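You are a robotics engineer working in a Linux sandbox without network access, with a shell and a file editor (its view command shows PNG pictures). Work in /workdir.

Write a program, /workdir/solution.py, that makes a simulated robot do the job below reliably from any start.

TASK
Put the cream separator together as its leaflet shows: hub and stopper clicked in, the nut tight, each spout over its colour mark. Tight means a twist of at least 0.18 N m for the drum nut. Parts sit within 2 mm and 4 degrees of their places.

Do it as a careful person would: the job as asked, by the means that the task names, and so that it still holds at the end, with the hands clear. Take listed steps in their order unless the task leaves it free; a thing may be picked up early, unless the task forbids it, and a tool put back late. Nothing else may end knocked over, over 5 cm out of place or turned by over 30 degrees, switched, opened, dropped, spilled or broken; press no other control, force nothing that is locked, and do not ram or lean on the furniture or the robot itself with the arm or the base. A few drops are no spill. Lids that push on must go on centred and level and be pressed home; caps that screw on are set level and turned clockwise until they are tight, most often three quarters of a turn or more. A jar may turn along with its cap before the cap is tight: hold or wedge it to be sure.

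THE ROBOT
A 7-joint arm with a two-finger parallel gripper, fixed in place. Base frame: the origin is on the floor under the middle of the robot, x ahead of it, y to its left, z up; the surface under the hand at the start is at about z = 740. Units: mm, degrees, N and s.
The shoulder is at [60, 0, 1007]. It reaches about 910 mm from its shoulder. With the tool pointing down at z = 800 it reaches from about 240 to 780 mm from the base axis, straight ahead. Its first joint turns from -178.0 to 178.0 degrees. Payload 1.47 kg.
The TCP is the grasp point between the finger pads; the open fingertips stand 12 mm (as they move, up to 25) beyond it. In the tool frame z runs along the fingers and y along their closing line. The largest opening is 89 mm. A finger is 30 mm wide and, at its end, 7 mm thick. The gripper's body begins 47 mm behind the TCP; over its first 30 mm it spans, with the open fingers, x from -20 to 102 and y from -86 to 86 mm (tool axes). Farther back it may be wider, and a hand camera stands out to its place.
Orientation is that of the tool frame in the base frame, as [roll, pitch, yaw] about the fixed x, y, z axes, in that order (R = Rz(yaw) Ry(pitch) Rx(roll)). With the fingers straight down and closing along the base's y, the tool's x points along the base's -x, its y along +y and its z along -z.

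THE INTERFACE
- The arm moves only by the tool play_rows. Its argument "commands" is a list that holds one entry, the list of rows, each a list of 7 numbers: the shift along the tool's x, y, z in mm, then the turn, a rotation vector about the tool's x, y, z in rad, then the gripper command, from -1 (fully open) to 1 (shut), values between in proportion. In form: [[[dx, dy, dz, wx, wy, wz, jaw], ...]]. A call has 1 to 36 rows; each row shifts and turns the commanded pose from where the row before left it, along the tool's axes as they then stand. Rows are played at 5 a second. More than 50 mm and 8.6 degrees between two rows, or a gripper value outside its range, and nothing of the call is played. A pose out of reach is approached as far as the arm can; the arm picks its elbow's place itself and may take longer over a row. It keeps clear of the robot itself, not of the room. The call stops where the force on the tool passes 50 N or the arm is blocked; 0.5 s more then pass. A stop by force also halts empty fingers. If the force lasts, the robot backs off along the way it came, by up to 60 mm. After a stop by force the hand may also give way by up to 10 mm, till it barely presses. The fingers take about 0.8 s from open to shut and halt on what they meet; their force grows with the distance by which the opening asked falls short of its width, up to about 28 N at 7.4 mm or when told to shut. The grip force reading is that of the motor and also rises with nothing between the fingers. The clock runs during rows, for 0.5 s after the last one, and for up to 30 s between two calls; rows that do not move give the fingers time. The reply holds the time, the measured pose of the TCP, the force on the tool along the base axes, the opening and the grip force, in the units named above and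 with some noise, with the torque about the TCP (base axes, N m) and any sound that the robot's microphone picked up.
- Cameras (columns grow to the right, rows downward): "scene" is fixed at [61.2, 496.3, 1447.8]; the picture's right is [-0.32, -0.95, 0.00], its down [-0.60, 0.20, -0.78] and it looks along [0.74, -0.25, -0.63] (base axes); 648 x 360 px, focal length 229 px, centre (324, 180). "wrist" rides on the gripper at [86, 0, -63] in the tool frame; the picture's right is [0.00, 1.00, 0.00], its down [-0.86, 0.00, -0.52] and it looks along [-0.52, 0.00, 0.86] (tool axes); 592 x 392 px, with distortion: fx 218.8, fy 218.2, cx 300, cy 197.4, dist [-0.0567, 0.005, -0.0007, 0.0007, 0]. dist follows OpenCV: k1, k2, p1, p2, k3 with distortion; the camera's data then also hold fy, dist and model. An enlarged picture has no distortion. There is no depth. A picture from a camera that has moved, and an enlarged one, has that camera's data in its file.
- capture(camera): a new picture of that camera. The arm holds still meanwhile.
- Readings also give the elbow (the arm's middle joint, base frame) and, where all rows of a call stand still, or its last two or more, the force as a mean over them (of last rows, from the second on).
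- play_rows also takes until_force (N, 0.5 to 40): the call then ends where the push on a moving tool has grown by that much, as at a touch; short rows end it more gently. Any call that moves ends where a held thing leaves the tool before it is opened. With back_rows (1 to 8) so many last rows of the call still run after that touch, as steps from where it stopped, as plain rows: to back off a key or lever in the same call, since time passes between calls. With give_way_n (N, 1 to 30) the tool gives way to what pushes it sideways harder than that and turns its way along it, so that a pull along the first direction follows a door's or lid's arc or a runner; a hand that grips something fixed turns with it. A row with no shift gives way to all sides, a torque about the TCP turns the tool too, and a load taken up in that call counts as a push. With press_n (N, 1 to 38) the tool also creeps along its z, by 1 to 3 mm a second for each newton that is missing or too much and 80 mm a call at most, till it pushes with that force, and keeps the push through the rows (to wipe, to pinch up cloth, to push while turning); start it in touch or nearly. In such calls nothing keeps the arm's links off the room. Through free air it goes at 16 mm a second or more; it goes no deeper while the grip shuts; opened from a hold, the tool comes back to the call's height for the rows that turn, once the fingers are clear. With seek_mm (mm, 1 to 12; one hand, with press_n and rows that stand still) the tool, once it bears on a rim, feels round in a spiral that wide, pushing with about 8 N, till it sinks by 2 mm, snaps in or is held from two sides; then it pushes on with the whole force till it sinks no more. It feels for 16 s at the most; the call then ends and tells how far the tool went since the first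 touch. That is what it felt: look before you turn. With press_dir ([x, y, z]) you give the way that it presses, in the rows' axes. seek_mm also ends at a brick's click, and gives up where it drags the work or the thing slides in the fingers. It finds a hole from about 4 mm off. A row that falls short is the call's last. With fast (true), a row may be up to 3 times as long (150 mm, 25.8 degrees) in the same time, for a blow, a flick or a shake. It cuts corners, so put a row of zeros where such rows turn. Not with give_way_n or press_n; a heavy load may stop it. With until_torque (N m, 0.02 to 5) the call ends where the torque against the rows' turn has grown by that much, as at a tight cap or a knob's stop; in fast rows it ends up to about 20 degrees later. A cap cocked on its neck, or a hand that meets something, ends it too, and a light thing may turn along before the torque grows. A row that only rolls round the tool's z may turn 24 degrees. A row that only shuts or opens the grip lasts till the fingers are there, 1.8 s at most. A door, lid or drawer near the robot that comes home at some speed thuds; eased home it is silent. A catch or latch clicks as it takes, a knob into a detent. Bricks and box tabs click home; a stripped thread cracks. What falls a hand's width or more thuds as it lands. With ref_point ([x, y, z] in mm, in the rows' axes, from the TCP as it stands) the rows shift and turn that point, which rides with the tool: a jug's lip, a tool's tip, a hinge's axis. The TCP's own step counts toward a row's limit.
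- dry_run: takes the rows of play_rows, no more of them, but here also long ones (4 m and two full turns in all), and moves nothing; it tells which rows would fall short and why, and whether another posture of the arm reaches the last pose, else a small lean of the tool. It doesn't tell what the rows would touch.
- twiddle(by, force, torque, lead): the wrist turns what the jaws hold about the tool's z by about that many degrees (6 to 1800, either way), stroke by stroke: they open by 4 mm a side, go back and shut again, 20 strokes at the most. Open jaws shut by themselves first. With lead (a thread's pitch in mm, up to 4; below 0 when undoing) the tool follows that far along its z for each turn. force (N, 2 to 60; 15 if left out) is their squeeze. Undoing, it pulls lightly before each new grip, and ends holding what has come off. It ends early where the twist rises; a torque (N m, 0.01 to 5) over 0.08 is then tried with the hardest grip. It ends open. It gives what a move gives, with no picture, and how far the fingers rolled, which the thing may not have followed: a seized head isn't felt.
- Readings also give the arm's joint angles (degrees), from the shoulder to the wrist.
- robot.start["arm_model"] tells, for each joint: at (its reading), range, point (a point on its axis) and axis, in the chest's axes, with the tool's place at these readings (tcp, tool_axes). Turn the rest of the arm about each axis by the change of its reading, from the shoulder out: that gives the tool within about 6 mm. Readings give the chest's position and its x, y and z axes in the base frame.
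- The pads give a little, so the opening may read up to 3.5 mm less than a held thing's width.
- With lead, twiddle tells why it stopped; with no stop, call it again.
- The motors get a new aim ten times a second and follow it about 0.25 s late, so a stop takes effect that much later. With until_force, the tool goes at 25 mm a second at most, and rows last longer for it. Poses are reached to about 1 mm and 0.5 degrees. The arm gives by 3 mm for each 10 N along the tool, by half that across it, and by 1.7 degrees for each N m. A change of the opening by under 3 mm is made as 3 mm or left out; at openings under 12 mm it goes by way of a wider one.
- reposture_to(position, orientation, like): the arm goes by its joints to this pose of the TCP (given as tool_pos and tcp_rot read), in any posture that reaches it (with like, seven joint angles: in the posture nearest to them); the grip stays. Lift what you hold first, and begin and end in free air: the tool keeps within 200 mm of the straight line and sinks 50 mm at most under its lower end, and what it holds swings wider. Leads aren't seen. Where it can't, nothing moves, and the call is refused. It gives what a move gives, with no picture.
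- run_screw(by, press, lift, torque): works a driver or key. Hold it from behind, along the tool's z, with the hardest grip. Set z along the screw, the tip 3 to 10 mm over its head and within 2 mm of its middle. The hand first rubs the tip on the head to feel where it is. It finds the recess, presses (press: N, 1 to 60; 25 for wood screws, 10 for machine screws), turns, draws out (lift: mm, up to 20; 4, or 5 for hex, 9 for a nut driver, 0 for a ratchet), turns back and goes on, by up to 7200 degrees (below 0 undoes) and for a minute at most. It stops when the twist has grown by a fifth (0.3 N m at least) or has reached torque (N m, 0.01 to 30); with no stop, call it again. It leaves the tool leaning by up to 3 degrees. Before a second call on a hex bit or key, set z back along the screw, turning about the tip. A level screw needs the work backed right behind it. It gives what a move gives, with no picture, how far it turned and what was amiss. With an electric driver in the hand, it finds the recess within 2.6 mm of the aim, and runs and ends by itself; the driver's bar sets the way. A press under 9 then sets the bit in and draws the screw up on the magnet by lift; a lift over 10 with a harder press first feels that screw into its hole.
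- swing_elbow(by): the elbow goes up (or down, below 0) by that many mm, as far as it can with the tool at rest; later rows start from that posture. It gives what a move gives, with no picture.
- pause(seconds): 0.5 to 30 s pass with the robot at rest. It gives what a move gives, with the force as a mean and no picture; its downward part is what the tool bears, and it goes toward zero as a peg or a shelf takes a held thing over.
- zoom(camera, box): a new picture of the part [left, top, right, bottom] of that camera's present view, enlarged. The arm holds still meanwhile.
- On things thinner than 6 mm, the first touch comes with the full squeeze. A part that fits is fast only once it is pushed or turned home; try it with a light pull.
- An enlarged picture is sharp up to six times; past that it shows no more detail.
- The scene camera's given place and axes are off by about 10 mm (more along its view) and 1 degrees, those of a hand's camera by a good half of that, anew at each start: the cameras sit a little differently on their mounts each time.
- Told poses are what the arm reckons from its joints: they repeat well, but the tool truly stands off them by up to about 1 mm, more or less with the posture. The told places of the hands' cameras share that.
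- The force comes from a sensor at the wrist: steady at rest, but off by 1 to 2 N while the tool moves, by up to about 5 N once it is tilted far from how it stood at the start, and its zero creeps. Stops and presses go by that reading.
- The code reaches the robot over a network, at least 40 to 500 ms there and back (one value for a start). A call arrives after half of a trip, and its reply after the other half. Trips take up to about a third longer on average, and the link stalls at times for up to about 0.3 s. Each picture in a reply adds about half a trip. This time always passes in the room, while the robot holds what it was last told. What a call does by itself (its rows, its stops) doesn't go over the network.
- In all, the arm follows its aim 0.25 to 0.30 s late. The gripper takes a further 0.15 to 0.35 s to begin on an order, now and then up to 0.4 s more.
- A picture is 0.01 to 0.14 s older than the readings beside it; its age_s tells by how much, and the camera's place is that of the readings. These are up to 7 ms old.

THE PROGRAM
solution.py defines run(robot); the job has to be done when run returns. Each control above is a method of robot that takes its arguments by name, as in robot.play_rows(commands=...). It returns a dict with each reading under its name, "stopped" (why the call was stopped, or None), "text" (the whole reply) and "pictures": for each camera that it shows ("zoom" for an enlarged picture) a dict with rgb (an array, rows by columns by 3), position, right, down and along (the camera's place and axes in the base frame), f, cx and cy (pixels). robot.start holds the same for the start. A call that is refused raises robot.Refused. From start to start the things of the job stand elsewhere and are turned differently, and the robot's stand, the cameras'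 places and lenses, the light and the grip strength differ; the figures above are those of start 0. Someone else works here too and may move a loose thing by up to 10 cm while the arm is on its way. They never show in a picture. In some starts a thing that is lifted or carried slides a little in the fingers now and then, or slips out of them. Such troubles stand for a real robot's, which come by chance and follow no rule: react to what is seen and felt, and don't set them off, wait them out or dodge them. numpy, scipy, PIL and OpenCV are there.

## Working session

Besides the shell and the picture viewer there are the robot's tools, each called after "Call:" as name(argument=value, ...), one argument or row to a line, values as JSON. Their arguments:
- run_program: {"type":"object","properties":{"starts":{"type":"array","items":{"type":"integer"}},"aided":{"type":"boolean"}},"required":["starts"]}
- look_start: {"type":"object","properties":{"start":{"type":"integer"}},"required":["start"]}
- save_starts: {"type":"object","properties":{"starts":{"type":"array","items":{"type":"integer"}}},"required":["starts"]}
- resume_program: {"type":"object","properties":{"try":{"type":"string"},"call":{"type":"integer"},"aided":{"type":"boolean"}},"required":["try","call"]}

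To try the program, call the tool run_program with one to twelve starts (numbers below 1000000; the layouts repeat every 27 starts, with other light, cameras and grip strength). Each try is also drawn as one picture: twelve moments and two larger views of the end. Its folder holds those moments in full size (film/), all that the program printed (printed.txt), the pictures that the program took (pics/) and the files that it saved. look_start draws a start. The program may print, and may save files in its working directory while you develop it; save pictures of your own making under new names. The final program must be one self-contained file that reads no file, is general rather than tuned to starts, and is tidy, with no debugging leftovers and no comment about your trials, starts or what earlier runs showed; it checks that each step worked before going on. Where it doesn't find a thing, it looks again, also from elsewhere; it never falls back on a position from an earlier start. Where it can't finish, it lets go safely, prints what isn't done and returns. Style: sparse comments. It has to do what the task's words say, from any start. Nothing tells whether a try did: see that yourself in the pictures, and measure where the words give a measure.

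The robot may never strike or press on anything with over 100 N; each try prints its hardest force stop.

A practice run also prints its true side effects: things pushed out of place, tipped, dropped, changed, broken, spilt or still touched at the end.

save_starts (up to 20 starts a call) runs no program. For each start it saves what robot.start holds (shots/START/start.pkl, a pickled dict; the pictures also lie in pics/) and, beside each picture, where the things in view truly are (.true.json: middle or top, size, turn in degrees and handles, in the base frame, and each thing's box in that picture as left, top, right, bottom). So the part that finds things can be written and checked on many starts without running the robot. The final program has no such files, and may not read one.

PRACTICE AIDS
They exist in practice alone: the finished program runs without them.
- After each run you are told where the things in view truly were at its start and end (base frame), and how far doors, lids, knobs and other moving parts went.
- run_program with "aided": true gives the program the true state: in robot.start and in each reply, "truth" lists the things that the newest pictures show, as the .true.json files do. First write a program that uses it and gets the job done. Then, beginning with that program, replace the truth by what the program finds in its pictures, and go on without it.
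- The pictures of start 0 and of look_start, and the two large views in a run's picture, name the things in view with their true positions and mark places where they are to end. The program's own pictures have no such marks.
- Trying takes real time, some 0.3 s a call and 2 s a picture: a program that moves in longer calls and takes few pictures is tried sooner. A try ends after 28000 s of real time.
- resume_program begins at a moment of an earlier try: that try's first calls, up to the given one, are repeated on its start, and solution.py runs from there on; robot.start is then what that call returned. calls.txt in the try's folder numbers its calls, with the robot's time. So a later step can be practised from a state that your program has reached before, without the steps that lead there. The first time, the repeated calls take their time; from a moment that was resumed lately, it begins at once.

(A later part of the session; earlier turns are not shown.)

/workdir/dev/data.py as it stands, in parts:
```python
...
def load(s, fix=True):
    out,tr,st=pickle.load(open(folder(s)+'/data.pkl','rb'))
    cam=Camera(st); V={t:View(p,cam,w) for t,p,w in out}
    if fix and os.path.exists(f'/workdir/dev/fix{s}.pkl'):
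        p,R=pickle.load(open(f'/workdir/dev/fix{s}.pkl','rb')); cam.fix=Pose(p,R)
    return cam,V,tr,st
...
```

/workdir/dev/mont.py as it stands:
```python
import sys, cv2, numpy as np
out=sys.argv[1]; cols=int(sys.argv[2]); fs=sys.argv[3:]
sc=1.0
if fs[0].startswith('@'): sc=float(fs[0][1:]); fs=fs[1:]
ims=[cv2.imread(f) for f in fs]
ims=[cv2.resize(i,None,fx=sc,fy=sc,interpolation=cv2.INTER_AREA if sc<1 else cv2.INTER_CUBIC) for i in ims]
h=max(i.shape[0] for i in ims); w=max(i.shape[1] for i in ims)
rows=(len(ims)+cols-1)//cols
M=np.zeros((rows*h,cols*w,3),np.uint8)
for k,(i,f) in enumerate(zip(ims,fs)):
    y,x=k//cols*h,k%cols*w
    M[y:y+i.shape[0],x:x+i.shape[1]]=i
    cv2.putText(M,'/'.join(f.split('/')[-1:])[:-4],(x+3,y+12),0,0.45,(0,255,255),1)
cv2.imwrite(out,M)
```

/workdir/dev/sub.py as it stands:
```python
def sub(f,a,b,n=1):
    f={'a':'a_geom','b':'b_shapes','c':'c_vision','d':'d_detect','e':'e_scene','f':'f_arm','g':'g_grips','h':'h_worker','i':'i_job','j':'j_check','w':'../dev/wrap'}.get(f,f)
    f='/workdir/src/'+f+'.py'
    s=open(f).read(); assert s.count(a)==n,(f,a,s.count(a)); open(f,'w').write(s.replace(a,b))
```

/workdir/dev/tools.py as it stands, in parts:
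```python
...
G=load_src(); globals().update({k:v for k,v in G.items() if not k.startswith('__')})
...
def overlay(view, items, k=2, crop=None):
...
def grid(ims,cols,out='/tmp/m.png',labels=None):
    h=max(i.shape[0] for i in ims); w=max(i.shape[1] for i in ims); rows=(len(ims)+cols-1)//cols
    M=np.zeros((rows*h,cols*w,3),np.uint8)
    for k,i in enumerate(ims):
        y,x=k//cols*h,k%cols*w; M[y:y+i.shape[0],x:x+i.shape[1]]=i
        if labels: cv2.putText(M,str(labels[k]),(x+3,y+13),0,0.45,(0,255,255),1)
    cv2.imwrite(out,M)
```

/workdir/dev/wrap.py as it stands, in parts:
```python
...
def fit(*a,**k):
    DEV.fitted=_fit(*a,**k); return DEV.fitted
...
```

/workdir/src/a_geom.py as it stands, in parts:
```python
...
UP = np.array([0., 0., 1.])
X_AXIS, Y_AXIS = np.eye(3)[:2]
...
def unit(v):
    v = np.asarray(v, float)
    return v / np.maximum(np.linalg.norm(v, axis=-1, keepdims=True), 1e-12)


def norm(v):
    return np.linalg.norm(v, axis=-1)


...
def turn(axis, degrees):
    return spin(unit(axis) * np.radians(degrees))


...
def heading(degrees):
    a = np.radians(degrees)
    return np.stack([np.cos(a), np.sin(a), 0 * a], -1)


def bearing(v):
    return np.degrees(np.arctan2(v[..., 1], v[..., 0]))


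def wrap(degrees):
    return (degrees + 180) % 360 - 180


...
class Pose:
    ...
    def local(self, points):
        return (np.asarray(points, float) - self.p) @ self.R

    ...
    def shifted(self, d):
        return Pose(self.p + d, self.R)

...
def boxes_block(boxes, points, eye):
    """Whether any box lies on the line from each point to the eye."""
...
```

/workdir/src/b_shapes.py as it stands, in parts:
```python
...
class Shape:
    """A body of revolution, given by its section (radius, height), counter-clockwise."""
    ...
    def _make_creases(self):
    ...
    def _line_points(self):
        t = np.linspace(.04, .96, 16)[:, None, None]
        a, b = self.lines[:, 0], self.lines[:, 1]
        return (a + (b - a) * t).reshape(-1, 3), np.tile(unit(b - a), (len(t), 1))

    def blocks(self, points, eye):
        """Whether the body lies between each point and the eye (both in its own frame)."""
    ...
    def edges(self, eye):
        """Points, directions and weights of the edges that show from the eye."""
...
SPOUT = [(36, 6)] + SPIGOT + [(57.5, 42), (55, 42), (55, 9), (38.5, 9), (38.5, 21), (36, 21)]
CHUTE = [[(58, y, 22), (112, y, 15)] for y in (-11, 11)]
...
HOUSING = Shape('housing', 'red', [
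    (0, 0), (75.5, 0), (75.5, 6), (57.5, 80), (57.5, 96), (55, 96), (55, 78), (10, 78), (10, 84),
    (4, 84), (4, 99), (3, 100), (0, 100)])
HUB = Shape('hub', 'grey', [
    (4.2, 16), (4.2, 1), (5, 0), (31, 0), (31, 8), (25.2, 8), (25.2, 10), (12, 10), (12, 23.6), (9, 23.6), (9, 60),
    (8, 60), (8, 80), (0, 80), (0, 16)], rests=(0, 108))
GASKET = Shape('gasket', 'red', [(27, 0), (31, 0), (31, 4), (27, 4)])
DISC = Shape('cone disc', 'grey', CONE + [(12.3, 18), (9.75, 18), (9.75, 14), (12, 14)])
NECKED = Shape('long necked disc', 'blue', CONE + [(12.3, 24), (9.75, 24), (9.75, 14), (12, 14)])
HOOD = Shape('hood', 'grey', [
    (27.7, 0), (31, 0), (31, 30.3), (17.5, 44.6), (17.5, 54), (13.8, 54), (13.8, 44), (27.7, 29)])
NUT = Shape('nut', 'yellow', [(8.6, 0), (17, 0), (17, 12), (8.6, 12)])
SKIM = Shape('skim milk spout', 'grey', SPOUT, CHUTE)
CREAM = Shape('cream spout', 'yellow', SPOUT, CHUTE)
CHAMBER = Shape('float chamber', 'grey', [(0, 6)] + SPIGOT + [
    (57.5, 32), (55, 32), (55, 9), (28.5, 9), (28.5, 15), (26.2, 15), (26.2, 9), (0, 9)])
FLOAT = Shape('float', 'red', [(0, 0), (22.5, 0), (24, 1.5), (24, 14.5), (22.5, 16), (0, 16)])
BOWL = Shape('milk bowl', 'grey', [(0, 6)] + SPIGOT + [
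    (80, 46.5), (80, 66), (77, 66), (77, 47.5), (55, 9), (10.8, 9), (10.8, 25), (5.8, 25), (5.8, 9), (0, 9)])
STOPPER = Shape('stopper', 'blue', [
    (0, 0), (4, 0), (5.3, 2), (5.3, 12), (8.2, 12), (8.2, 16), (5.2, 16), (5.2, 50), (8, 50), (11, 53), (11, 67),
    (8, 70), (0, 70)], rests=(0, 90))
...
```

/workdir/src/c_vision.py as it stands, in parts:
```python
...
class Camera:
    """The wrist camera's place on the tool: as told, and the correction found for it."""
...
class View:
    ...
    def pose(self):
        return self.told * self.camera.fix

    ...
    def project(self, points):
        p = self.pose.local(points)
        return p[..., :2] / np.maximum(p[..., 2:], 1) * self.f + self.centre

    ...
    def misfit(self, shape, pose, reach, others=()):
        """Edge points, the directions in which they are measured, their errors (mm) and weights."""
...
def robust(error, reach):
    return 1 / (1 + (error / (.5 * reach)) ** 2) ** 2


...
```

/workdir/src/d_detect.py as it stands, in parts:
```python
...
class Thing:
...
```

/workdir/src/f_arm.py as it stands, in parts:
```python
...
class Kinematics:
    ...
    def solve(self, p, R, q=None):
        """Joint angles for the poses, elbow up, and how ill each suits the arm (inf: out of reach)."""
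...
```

```bash
cd /workdir/runs/030_start20 && python3 ../../dev/mont.py /tmp/m.png 3 @0.7 o182_tower.jpg o286_tower.jpg o379_tower.jpg o428_see_skim_milk_spout.jpg o439_tower.jpg o562_tower.jpg o611_see_float.jpg o623_tower.jpg o636_inspect_float.jpg
```

```text
(no output)
```

View /tmp/m.png

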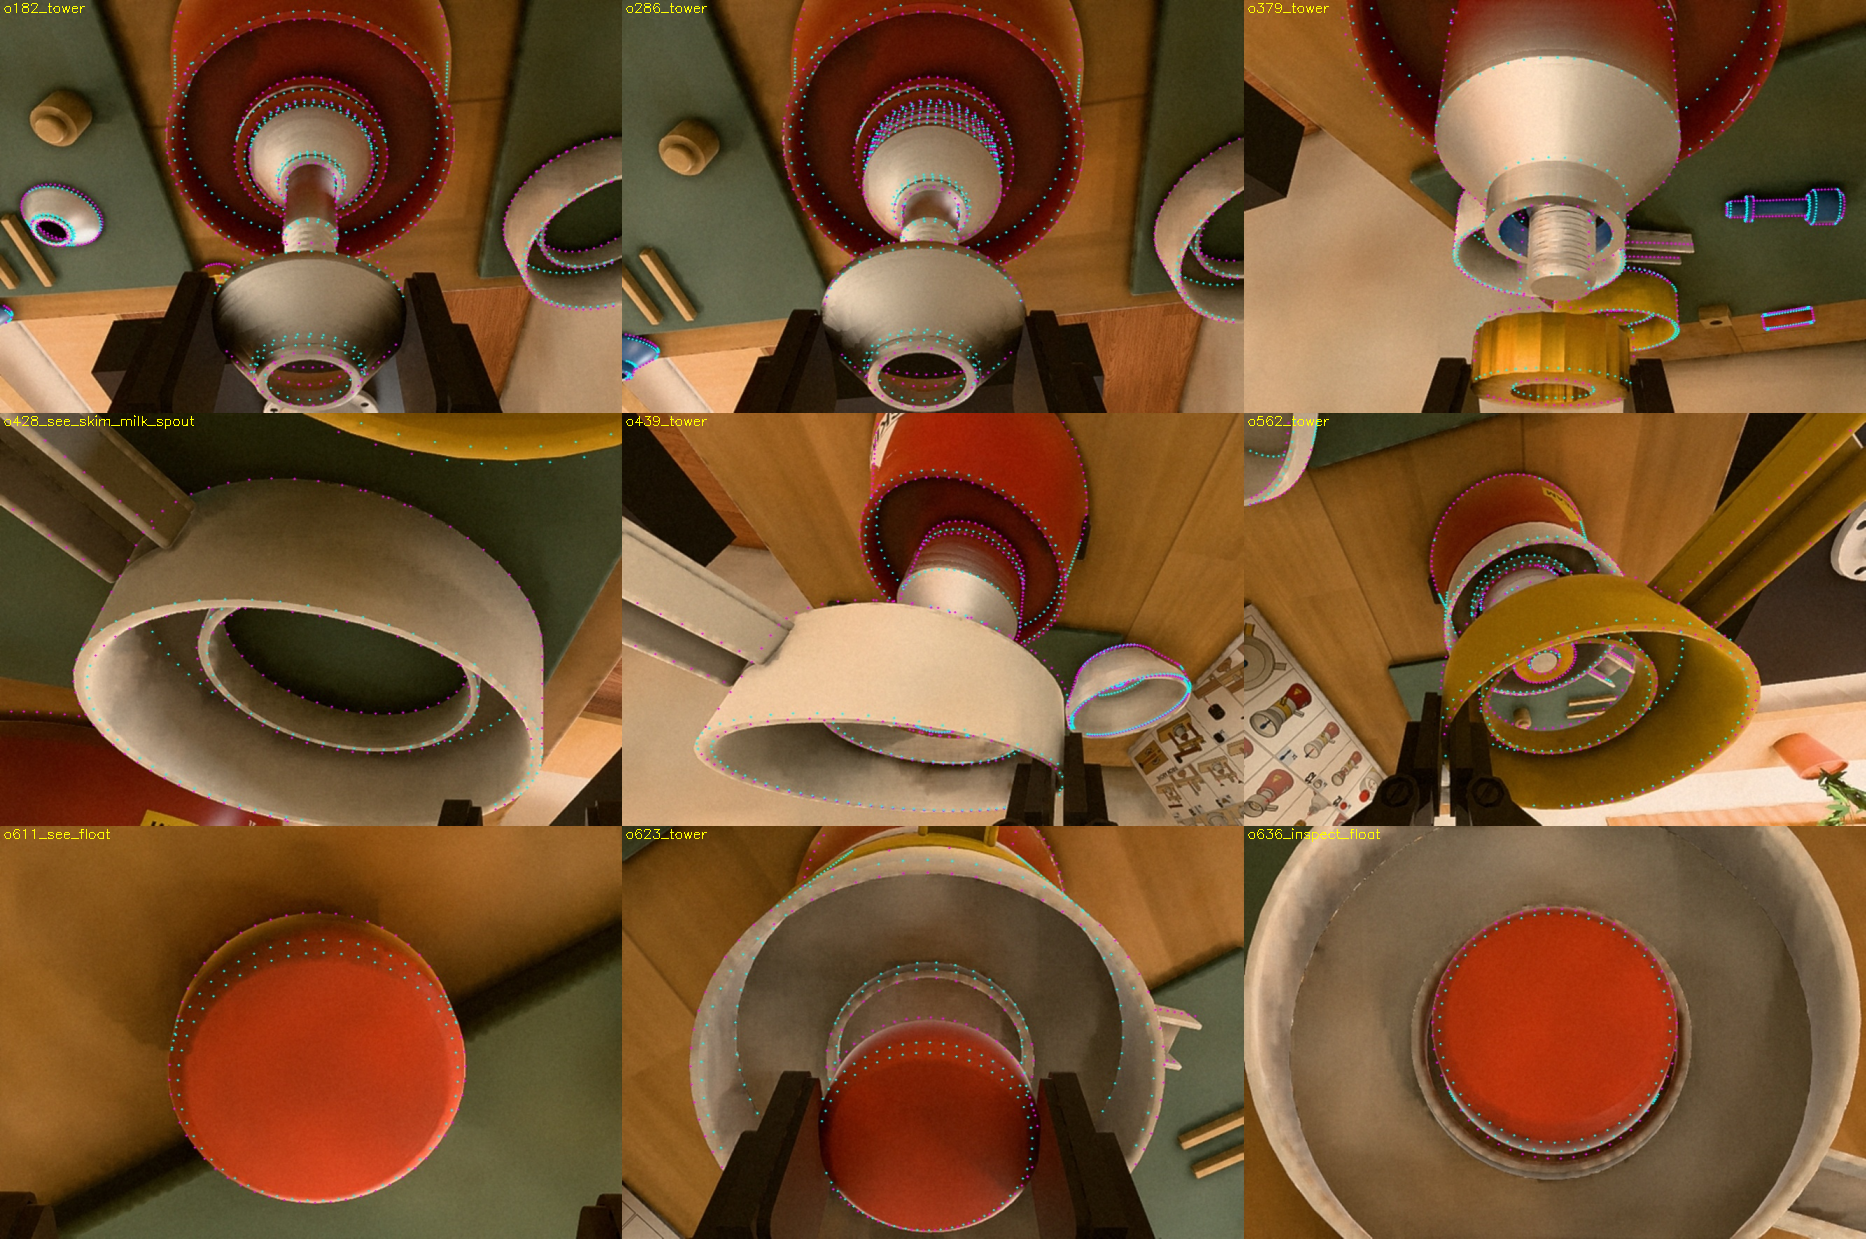

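```bash
cd /workdir && grep -E "MOUNTED|twiddle|survey|camera|touch 16" runs/030_start20/printed.txt | cut -c1-50; cat dev/tools.py | head -50; python3 - <<'E'
import pickle
d=pickle.load(open('runs/030_start20/pics.pkl','rb'))
print(len(d['pics'])); n,p,w,t=[x for x in d['pics'] if x[0]==439][0]
print([ (k,v) for k,v in p.items() if k!='rgb']); print([x for x in t if 'skim' in x['name']])
E
```

```text
[  54|  45] camera [3.0, 4.4, -1.8] [-0.4, 0.3, -0
[ 122| 144] survey; boards [([443.5, 242.5], -90.0
[ 204| 205]   touch 164.0 +1.8
[ 224| 227] == MOUNTED hub 84
[ 267| 277] == MOUNTED gasket 92
[ 323| 322] == MOUNTED cone disc 94
[ 378| 376] == MOUNTED cone disc 99
[ 435| 432] == MOUNTED cone disc 104
[ 519| 527] == MOUNTED cone disc 109
[ 582| 603] == MOUNTED cone disc 114
[ 639| 663] == MOUNTED long necked disc 119
[ 685| 737] == MOUNTED hood 96
[ 812| 985]      . twiddle 407  ['fingers rolled: 
[ 876|1127]      . twiddle 408  ['fingers rolled: 
[ 901|1188]      . twiddle 409 the twist at the wr
[ 916|1216]   touch 162.0 +1.1
[ 917|1218] == MOUNTED nut 150
[1131|1618] == MOUNTED skim milk spout 90
[1183|1676] == MOUNTED cream spout 126
[1252|1741] == MOUNTED float chamber 162
import sys, pickle, glob, time
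import numpy as np, cv2
def load_src():
    g={}
    code=''.join(open(f).read() for f in sorted(glob.glob('/workdir/src/*.py')))
    open('/tmp/allsrc.py','w').write(code)
    exec(compile(code,'/tmp/allsrc.py','exec'),g); return g
G=load_src(); globals().update({k:v for k,v in G.items() if not k.startswith('__')})
def start(s): return pickle.load(open(f'/workdir/shots/{s}/start.pkl','rb'))
def overlay(view, items, k=2, crop=None):
    im=cv2.resize(np.clip(view.rgb,0,255).astype(np.uint8)[...,::-1],None,fx=k,fy=k,interpolation=cv2.INTER_CUBIC)
    al=[]
    for sh,po in items:
        p,uv,n,w=view.outline(sh,po)
        al.append(uv)
        for (u,v),ww in zip(uv,w):
            cv2.circle(im,(int(((u+.5)*k-.5)*16),int(((v+.5)*k-.5)*16)),14,(255,0,255) if ww>.55 else (255,255,0),-1,cv2.LINE_AA,4)
    if crop and len(np.vstack(al)):
        uv=np.vstack(al)*k; c=(uv.min(0)+uv.max(0))/2; h=max((uv.max(0)-uv.min(0)).max()*.6,10)
        M=np.array([[crop/2/h,0,crop/2-c[0]*crop/2/h],[0,crop/2/h,crop/2-c[1]*crop/2/h]])
        im=cv2.warpAffine(im,M,(crop,crop),flags=cv2.INTER_LINEAR)
    return im
def grid(ims,cols,out='/tmp/m.png',labels=None):
    h=max(i.shape[0] for i in ims); w=max(i.shape[1] for i in ims); rows=(len(ims)+cols-1)//cols
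    M=np.zeros((rows*h,cols*w,3),np.uint8)
    for k,i in enumerate(ims):
        y,x=k//cols*h,k%cols*w; M[y:y+i.shape[0],x:x+i.shape[1]]=i
        if labels: cv2.putText(M,str(labels[k]),(x+3,y+13),0,0.45,(0,255,255),1)
    cv2.imwrite(out,M)
155
[('position', array([464.9,  90.8, 982. ])), ('right', array([0.9846, 0.1728, 0.0253])), ('down', array([ 0.0673, -0.5092,  0.858 ])), ('along', array([ 0.1612, -0.8432, -0.513 ])), ('f', 265.0), ('cx', 425.2), ('cy', 278.4), ('age_s', 0.033)]
[{'name': 'skim milk spout', 'centre': [415.0, -7.0, 936.0], 'size': [115.0, 170.0, 42.0], 'yaw': -142.0, 'tilt': 1, 'foot_top_z': [914.0, 959.0]}]
```

```bash
cd /workdir && cat > dev/runlib.py <<'E'
import sys; sys.path.insert(0,'/workdir/dev')
from tools import *
NAMES={'separator housing':HOUSING,'rubber gasket':GASKET,'cone disc':DISC,'long necked disc':NECKED,'drum hood':HOOD,'skim milk spout':SKIM,'cream spout':CREAM,'float chamber':CHAMBER,'hollow float':FLOAT,'milk bowl':BOWL,'drum nut':NUT,'drum hub':HUB,'milk stopper':STOPPER}
class Run:
    def __init__(s,name):
        s.dir=glob.glob(f'/workdir/runs/{name}*')[0]; s.d=d=pickle.load(open(s.dir+'/pics.pkl','rb'))
        s.cam=Camera(d['start']); s.cam.fix=Pose(*d['fix']); s.pics={n:(p,w,t) for n,p,w,t in d['pics']}; s.cache={}
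    def __getitem__(s,n):
        if n not in s.cache: s.cache[n]=View(s.pics[n][0],s.cam,s.pics[n][1])
        return s.cache[n]
    def truth(s,n,shape,near=None):
        c=[t for t in s.pics[n][2] or [] if NAMES.get(t['name']) is shape]
        if not c: return None
        if near is not None: c.sort(key=lambda t:norm(np.array(t['centre'])-near))
        t=c[0]; m=np.array(t['centre'],float)-(27.5*heading(t['yaw']-90) if len(shape.lines) else 0)
        R=turn(UP,t['yaw']-90); return Thing(shape,Pose(m-R@shape.middle,R),t['tilt'])
E
cat > /tmp/a.py <<'E'
import sys; sys.path.insert(0,'/workdir/dev')
from runlib import *
r=Run('030'); ims=[]
for n,sh in((545,SKIM),(548,SKIM),(570,CREAM),(516,SKIM),(551,CREAM),(521,SKIM)):
    if n not in r.pics: n=max(k for k in r.pics if k<n)
    t=r.truth(n,sh); v=r[n]
    ims.append(overlay(v,[t],k=1.5)); print(n,t.pose.p,t.score)
grid(ims,2)
E
python3 /tmp/a.py
```

```text
545 [432.44543648 -26.44543648 830.        ] 0
548 [432.44543648 -26.44543648 830.        ] 0
570 [432.93069057 -27.32970428 866.        ] 0
515 [429.54991314 -28.96247653 834.        ] 6
551 [ 328.77532489 -358.91778679  750.        ] 0
521 [429.54991314 -28.96247653 834.        ] 6
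```

View /tmp/m.png

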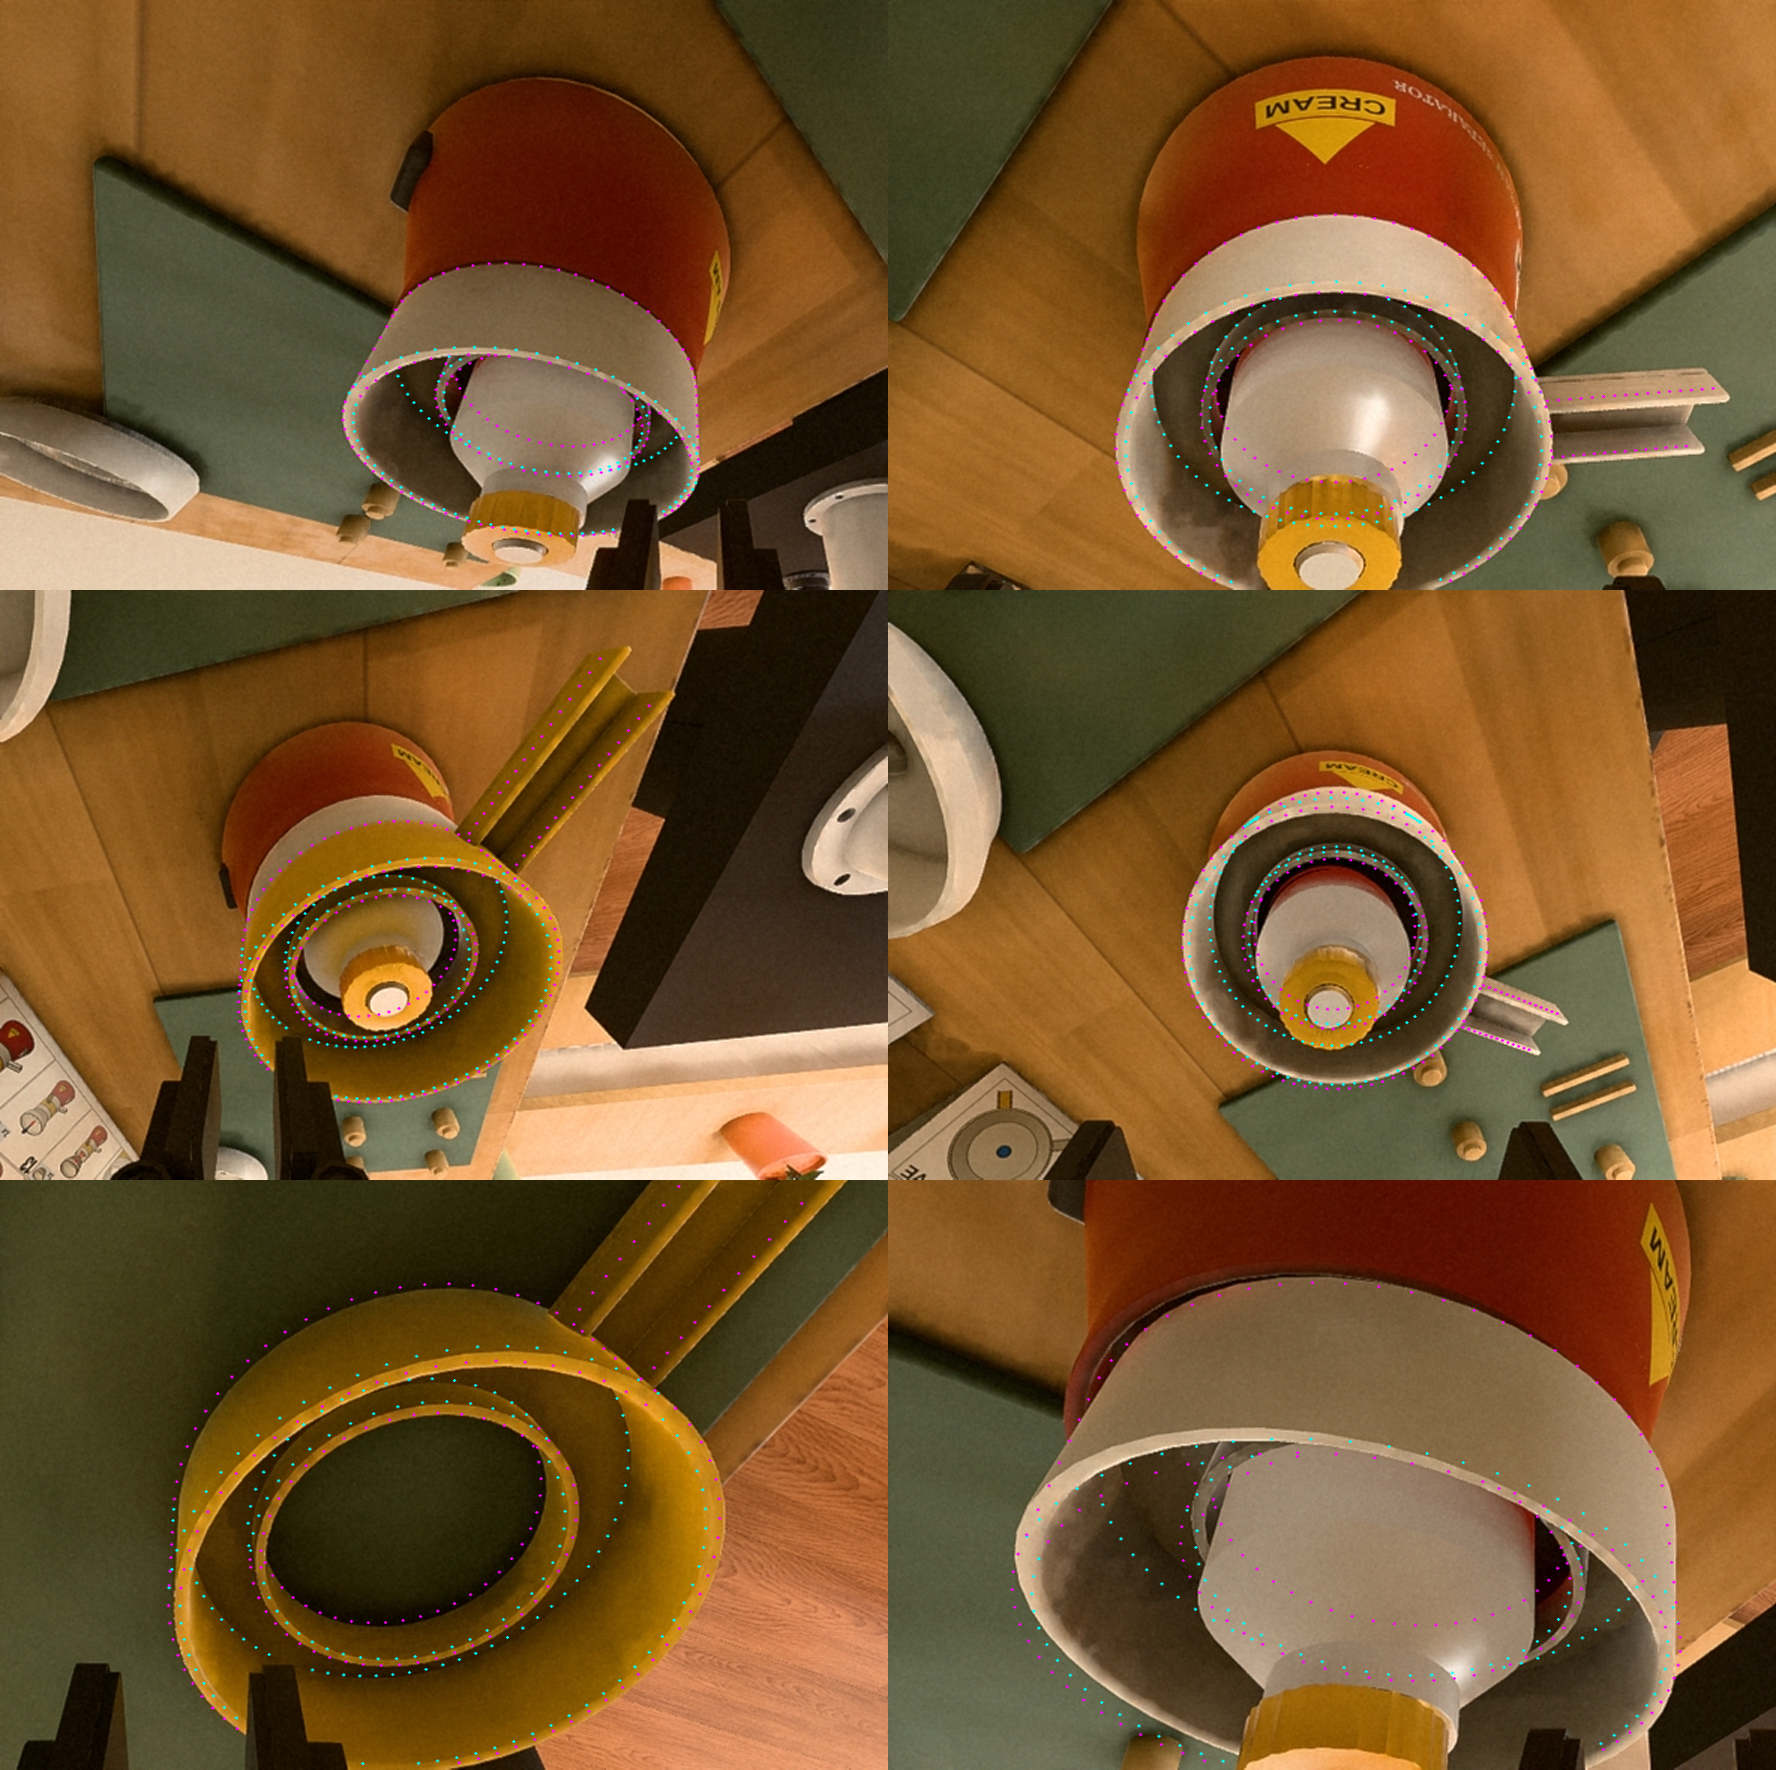

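```bash
cd /workdir && cat > /tmp/a.py <<'E'
import sys; sys.path.insert(0,'/workdir/dev')
from runlib import *
from scipy.optimize import minimize
r=Run('030')
RING=Shape('r','grey',SPOUT)
def ring(n,sh):
    t=r.truth(n,sh); v=r[n]; po=t.pose.shifted([-1.2,0,0])
    po,sc=fit([(RING,Pose())],po,[v],3.,(10,10,3,2,.01)); return po,sc
obs=[(548,SKIM,[('t',1,(1727-888,399)),('b',1,(1705-888,370)),('t',-1,(1702-888,451))]),(570,CREAM,[('t',1,(630,648-590)),('t',-1,(672,693-590)),('b',1,(603,652-590))])]
P={n:ring(n,sh)[0] for n,sh,_ in obs}
def res(x):
    o=[]
    for k,(n,sh,pts) in enumerate(obs):
        po=P[n]*Pose(R=turn(UP,x[5+k]))
        for kind,s,uv in pts:
            p=(x[0],s*x[1],x[2]) if kind=='t' else (x[3],s*x[1],x[4])
            o+=list(r[n].project(po(p))-((np.array(uv)+.5)/1.5-.5))
    return np.r_[o,x[5:]*2]
s=least_squares(res,[112,11,20,110,8,0,0]); print(s.x.round(1),s.fun.round(1))
# edge refinement
views=[(548,SKIM),(570,CREAM),(551,CREAM),(428,SKIM),(439,SKIM),(562,CREAM),(607,SKIM),(437,SKIM),(560,CREAM)]
ims=[]
for n,sh in views[:6]:
    po,sc=ring(n,sh); v=r[n]
    im=overlay(v,[(RING,po)],k=1.5)
    x=s.x
    for side in(-1,1):
        for a,b in(((58,side*x[1],x[2]+7),(x[0],side*x[1],x[2])),((58,side*x[1],x[4]+7),(x[3],side*x[1],x[4]))):
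            for u in v.project(po(np.linspace(a,b,14))): cv2.circle(im,(int(((u[0]+.5)*1.5-.5)*16),int(((u[1]+.5)*1.5-.5)*16)),18,(0,0,255),-1,cv2.LINE_AA,4)
    uv=v.project(po((85,0,15)))*1.5; x0=int(np.clip(uv[0]-200,0,888-400)); y0=int(np.clip(uv[1]-150,0,588-300))
    ims.append(cv2.resize(im[y0:y0+300,x0:x0+400],None,fx=1.4,fy=1.4))
grid(ims,3)
E
python3 /tmp/a.py
```

```text
[113.4   9.6  17.7 113.2   4.6  -0.3  -1.1] [ 0.2 -0.2  2.   1.9  0.2 -1.2  0.8  0.7  0.1  0.4 -2.9 -0.7 -0.6 -2.2]
```

View /tmp/m.png

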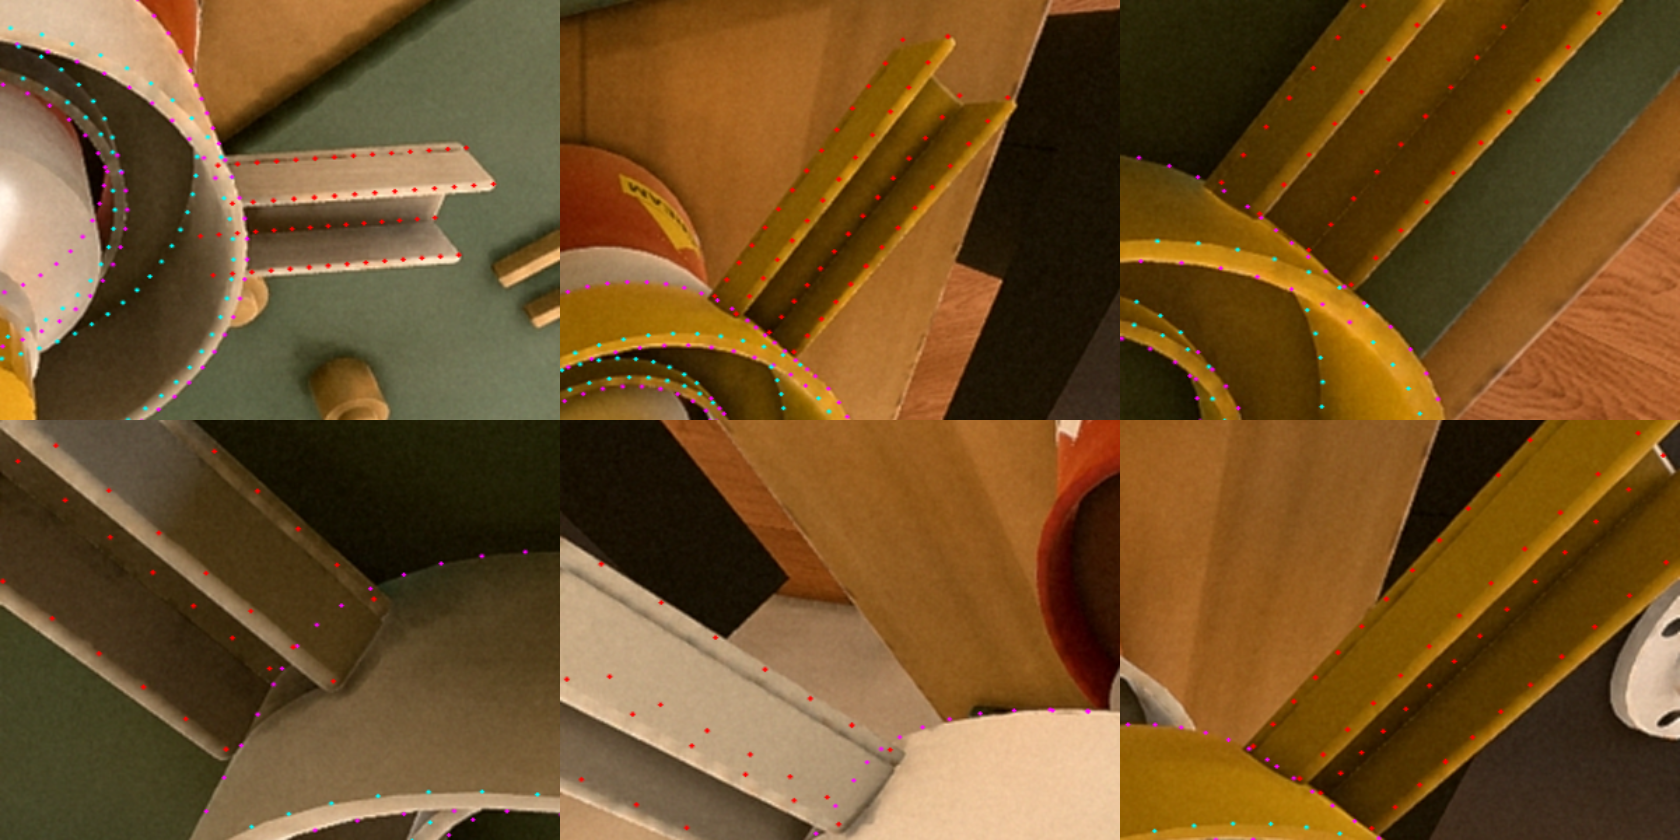

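```bash
cd /workdir && python3 - <<'E'
import sys; sys.path.insert(0,'dev')
from sub import sub
sub('b','''    """A body of revolution, given by its section (radius, height), counter-clockwise."""

    def __init__(self, name, colour, section, lines=(), rests=(0,)):
        self.name, self.colour, self.rests = name, colour, rests
''','''    """A body of revolution, given by its section (radius, height), counter-clockwise; a chute points along x."""

    def __init__(self, name, colour, section, chute=False, rests=(0,)):
        self.name, self.colour, self.chute, self.rests = name, colour, chute, rests
''')
sub('b',"        self.lines = np.array(lines, float).reshape(-1, 2, 3)\n","")
sub('b',"        self._make_creases()\n","        self._make_creases()\n        if chute:\n            self._add_chute()\n")
sub('b','''    def _make_skin(self, step):''','''    def _add_chute(self):
        (_, inner, _), (length, outer, depth) = CHUTE[0]
        for side, x in product((-1, 1), np.linspace(3, length - 1, 14)):
            for y, z, across, up in ((outer, depth, 1, 1), (inner, depth, -1, 1), (outer, 0, 1, -1)):
                self.crease = np.vstack([self.crease, CHUTE_PLACE((x, side * y, z))])
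                self.tangent = np.vstack([self.tangent, CHUTE_PLACE.R[:, 0]])
                self.faces = [np.vstack(pair) for pair in zip(self.faces, (Y_AXIS * side * across, CHUTE_PLACE.axis * up))]
                self.bend = np.append(self.bend, 90)

    def _make_skin(self, step):''')
sub('b','''        line = self._line_points()[0]
        points = np.vstack([self.crease[self.bend > 0], self.skin, line, line - 12 * UP])
''','''        points = np.vstack([self.crease[self.bend > 0], self.skin])
''')
sub('b','''    def _line_points(self):
        t = np.linspace(.04, .96, 16)[:, None, None]
        a, b = self.lines[:, 0], self.lines[:, 1]
        return (a + (b - a) * t).reshape(-1, 3), np.tile(unit(b - a), (len(t), 1))

''','')
sub('b','''        return (on & (t > 0) & (t < 1)).any((0, 2))
''','''        hit = (on & (t > 0) & (t < 1)).any((0, 2))
        return hit | boxes_block(CHUTE, CHUTE_PLACE.local(points), CHUTE_PLACE.local(eye)) if self.chute else hit
''')
sub('b','''        p, t = self._line_points()
        points, tangents = np.vstack(points + [p]), np.vstack(tangents + [t])
        weights = np.concatenate(weights + [np.ones(len(p))])
        keep = ~self.blocks(points + .2 * np.vstack(lifts + [0 * p]), eye)
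''','''        points, tangents, lifts, weights = map(np.concatenate, (points, tangents, lifts, weights))
        keep = ~self.blocks(points + .2 * lifts, eye)
''')
sub('b',"CHUTE = [[(58, y, 22), (112, y, 15)] for y in (-11, 11)]\n","""CHUTE = np.array([[(0, 8, 0), (56, 10, 14)], [(0, -10, 0), (56, -8, 14)], [(0, -10, 0), (56, 10, 2)]], float)
CHUTE_PLACE = Pose((56, 0, 11), turn(Y_AXIS, 7))
""")
sub('b',"SPOUT, CHUTE)","SPOUT, chute=True)",2)
E
sed -i 's/len(\([a-z.]*shape\)\.lines)/\1.chute/g' src/*.py dev/wrap.py dev/runlib.py dev/data.py; grep -n "\.lines" src/*.py dev/*.py | head
cat >> dev/runlib.py <<'E'
def refine(build,x0,obs,slack=(5,5,5,3,3),rounds=4,prior=.05):
    """obs: list of [view,pose,others]; build(x)->Shape"""
    x=np.array(x0,float)
    for it in range(rounds):
        sh=build(x); sc=[]
        for o in obs:
            o[1],s=fit([(sh,Pose())],o[1],[o[0]],2. if it==0 else 1.,slack,o[2] if len(o)>2 else ()); sc.append(s)
        H=np.eye(len(x))*prior; g=-prior*(x-x0)
        for o in obs:
            v,po=o[:2]; sh=build(x); p,d,e,w,c=v.misfit(sh,po,1.,o[2] if len(o)>2 else ()); k=w*c*robust(e,1.2); J=[]
            if len(p)<12: continue
            for i in range(len(x)):
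                y=x.copy(); y[i]+=.02; s2=build(y); q=po(s2.edges(po.local(v.pose.p))[0]); j=np.argmin(norm(p[:,None]-q[None]),1); dd=q[j]-p
                J.append(np.where(norm(dd)<.1,np.sum(dd*d,1)/.02,0))
            J=np.array(J).T; A=np.c_[d,np.cross(p-po.p,d)]; AA=A.T@(A*k[:,None])+np.diag(np.r_[1/np.square(slack[:3]),1/np.radians([slack[3],slack[3],slack[4]])**2])*.1
            B=J.T@(A*k[:,None]); H+=J.T@(J*k[:,None])-B@np.linalg.solve(AA,B.T); g+=J.T@(k*e)-B@np.linalg.solve(AA,A.T@(k*e))
        x=x+np.linalg.solve(H,g); print(x.round(2),'sd',(.3/np.sqrt(np.diag(H))).round(2),'score %.3f'%np.mean(sc))
    return x
E
cat > /tmp/a.py <<'E'
import sys; sys.path.insert(0,'/workdir/dev')
from runlib import *
r=Run('030')
views=[(548,SKIM),(570,CREAM),(551,CREAM),(428,SKIM),(439,SKIM),(562,CREAM),(437,SKIM),(560,CREAM),(500,SKIM),(502,SKIM),(530,SKIM),(532,SKIM)]
obs=[[r[n],r.truth(n,sh).pose.shifted([-1,0,0])] for n,sh in views]; T=[o[1] for o in obs]
def build(x):
    a,b,h,z,s=x
    G['CHUTE']=np.array([[(0,b,0),(56,a,h)],[(0,-a,0),(56,-b,h)],[(0,-a,0),(56,a,2)]],float); G['CHUTE_PLACE']=Pose((56,0,z),turn(Y_AXIS,s))
    return Shape('s','grey',SPOUT,chute=True)
x=refine(build,[10,8,14,11,7],obs,(5,5,5,3,.7),5)
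print([round(float(wrap(bearing(o[1].R[:,0])-bearing(t.R[:,0]))),1) for o,t in zip(obs,T)])
sh=build(x); ims=[]
for v,po in obs[:6]:
    im=overlay(v,[(sh,po)],k=1.5)
    uv=v.project(po((85,0,15)))*1.5; x0=int(np.clip(uv[0]-200,0,888-400)); y0=int(np.clip(uv[1]-150,0,588-300))
    ims.append(cv2.resize(im[y0:y0+300,x0:x0+400],None,fx=1.2,fy=1.2))
grid(ims,3)
E
python3 /tmp/a.py
```

```text
dev/bundle.py:28:            o=n+6*j; H[o:o+3,o:o+3]+=np.eye(3)*1e-3; H[o+3:o+6,o+3:o+6]+=np.eye(3)*(1e10 if upright else 1)+np.outer(po.axis,po.axis)*(1 if len(sh.lines) else 1e6)
dev/data.py:22:        dy=abs(wrap(bearing(f.pose.R[:,0])-t['yaw']+90)) if len(sh.lines) else 0
[ 9.93  7.68 14.23 10.61  6.25] sd [0.04 0.06 0.05 0.11 0.19] score 0.622
[ 9.91  7.6  14.3  10.51  6.01] sd [0.04 0.06 0.05 0.11 0.18] score 0.633
[ 9.9   7.58 14.32 10.5   5.93] sd [0.04 0.06 0.05 0.11 0.18] score 0.635
[ 9.9   7.58 14.32 10.51  5.91] sd [0.04 0.06 0.05 0.11 0.18] score 0.636
[ 9.9   7.58 14.32 10.51  5.9 ] sd [0.04 0.06 0.05 0.11 0.18] score 0.636
[0.7, 0.1, 1.1, -0.1, -0.0, -0.0, 0.7, 0.1, 0.5, 0.0, -0.0, 0.0]
```

View /tmp/m.png

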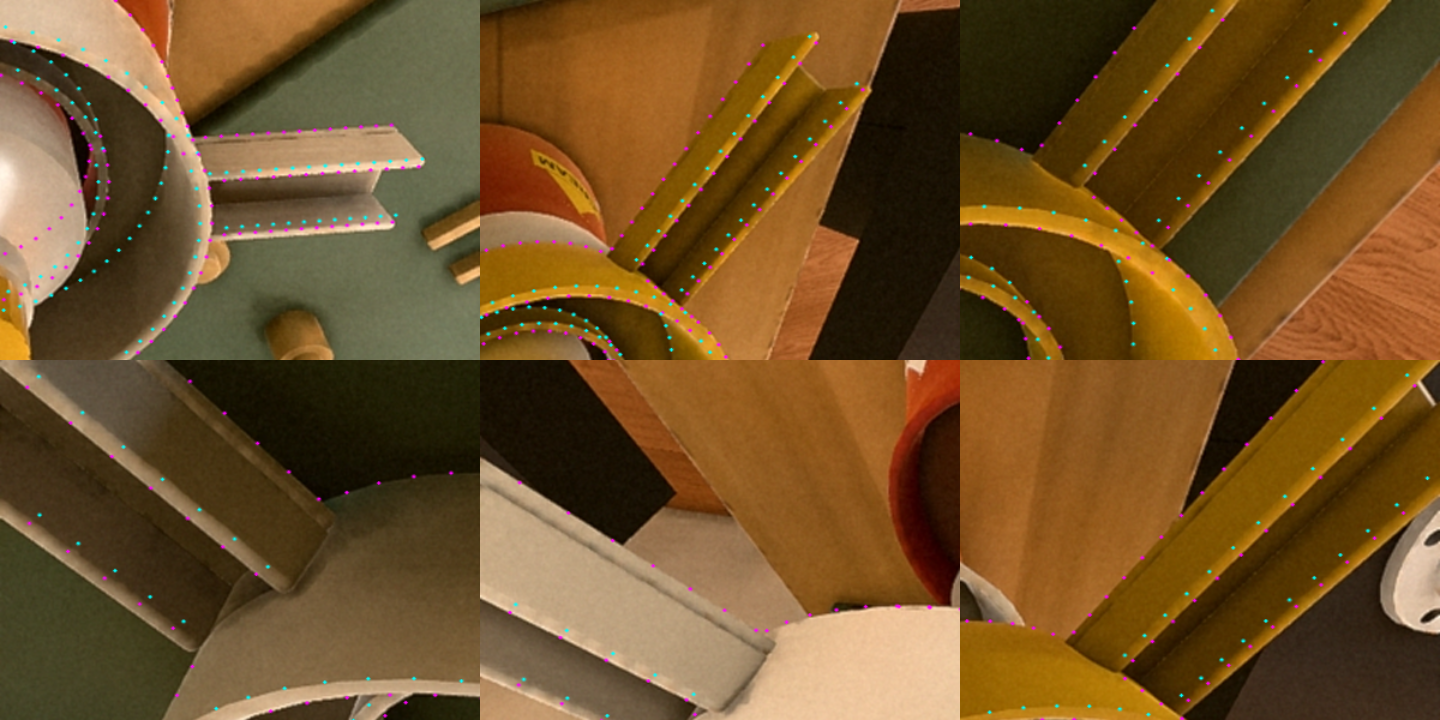

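```bash
cd /workdir && python3 - <<'E'
import sys; sys.path.insert(0,'dev')
from sub import sub
sub('b',"[[(0, 8, 0), (56, 10, 14)], [(0, -10, 0), (56, -8, 14)], [(0, -10, 0), (56, 10, 2)]], float)","[[(0, 7.7, 0), (56, 9.9, 14.3)], [(0, -9.9, 0), (56, -7.7, 14.3)], [(0, -9, 0), (56, 9, 2)]])")
sub('b',"Pose((56, 0, 11), turn(Y_AXIS, 7))","Pose((56, 0, 10.5), turn(Y_AXIS, 6))")
E
cat > /tmp/a.py <<'E'
import sys; sys.path.insert(0,'/workdir/dev')
from runlib import *
r=Run('030'); ims=[]
def crop(v,t,size=440,ov=False):
    uv=v.project(t.cloud); c=(uv.min(0)+uv.max(0))/2; h=(uv.max(0)-uv.min(0)).max()*.62; k=size/2/h
    im=(255*(np.clip(v.rgb,0,255)/255)**.7).astype(np.uint8)[...,::-1]
    return cv2.warpAffine(im,np.array([[k,0,size/2-c[0]*k],[0,k,size/2-c[1]*k]]),(size,size),flags=cv2.INTER_CUBIC)
for n in (611,621,640,665): ims.append(crop(r[n],r.truth(n,FLOAT)))
for n in (182,210,254,286):
    v=r[n]; ims.append(crop(v,r.truth(n,DISC,v.tool.p)))
grid(ims,4)
E
python3 /tmp/a.py
```

```text
(no output)
```

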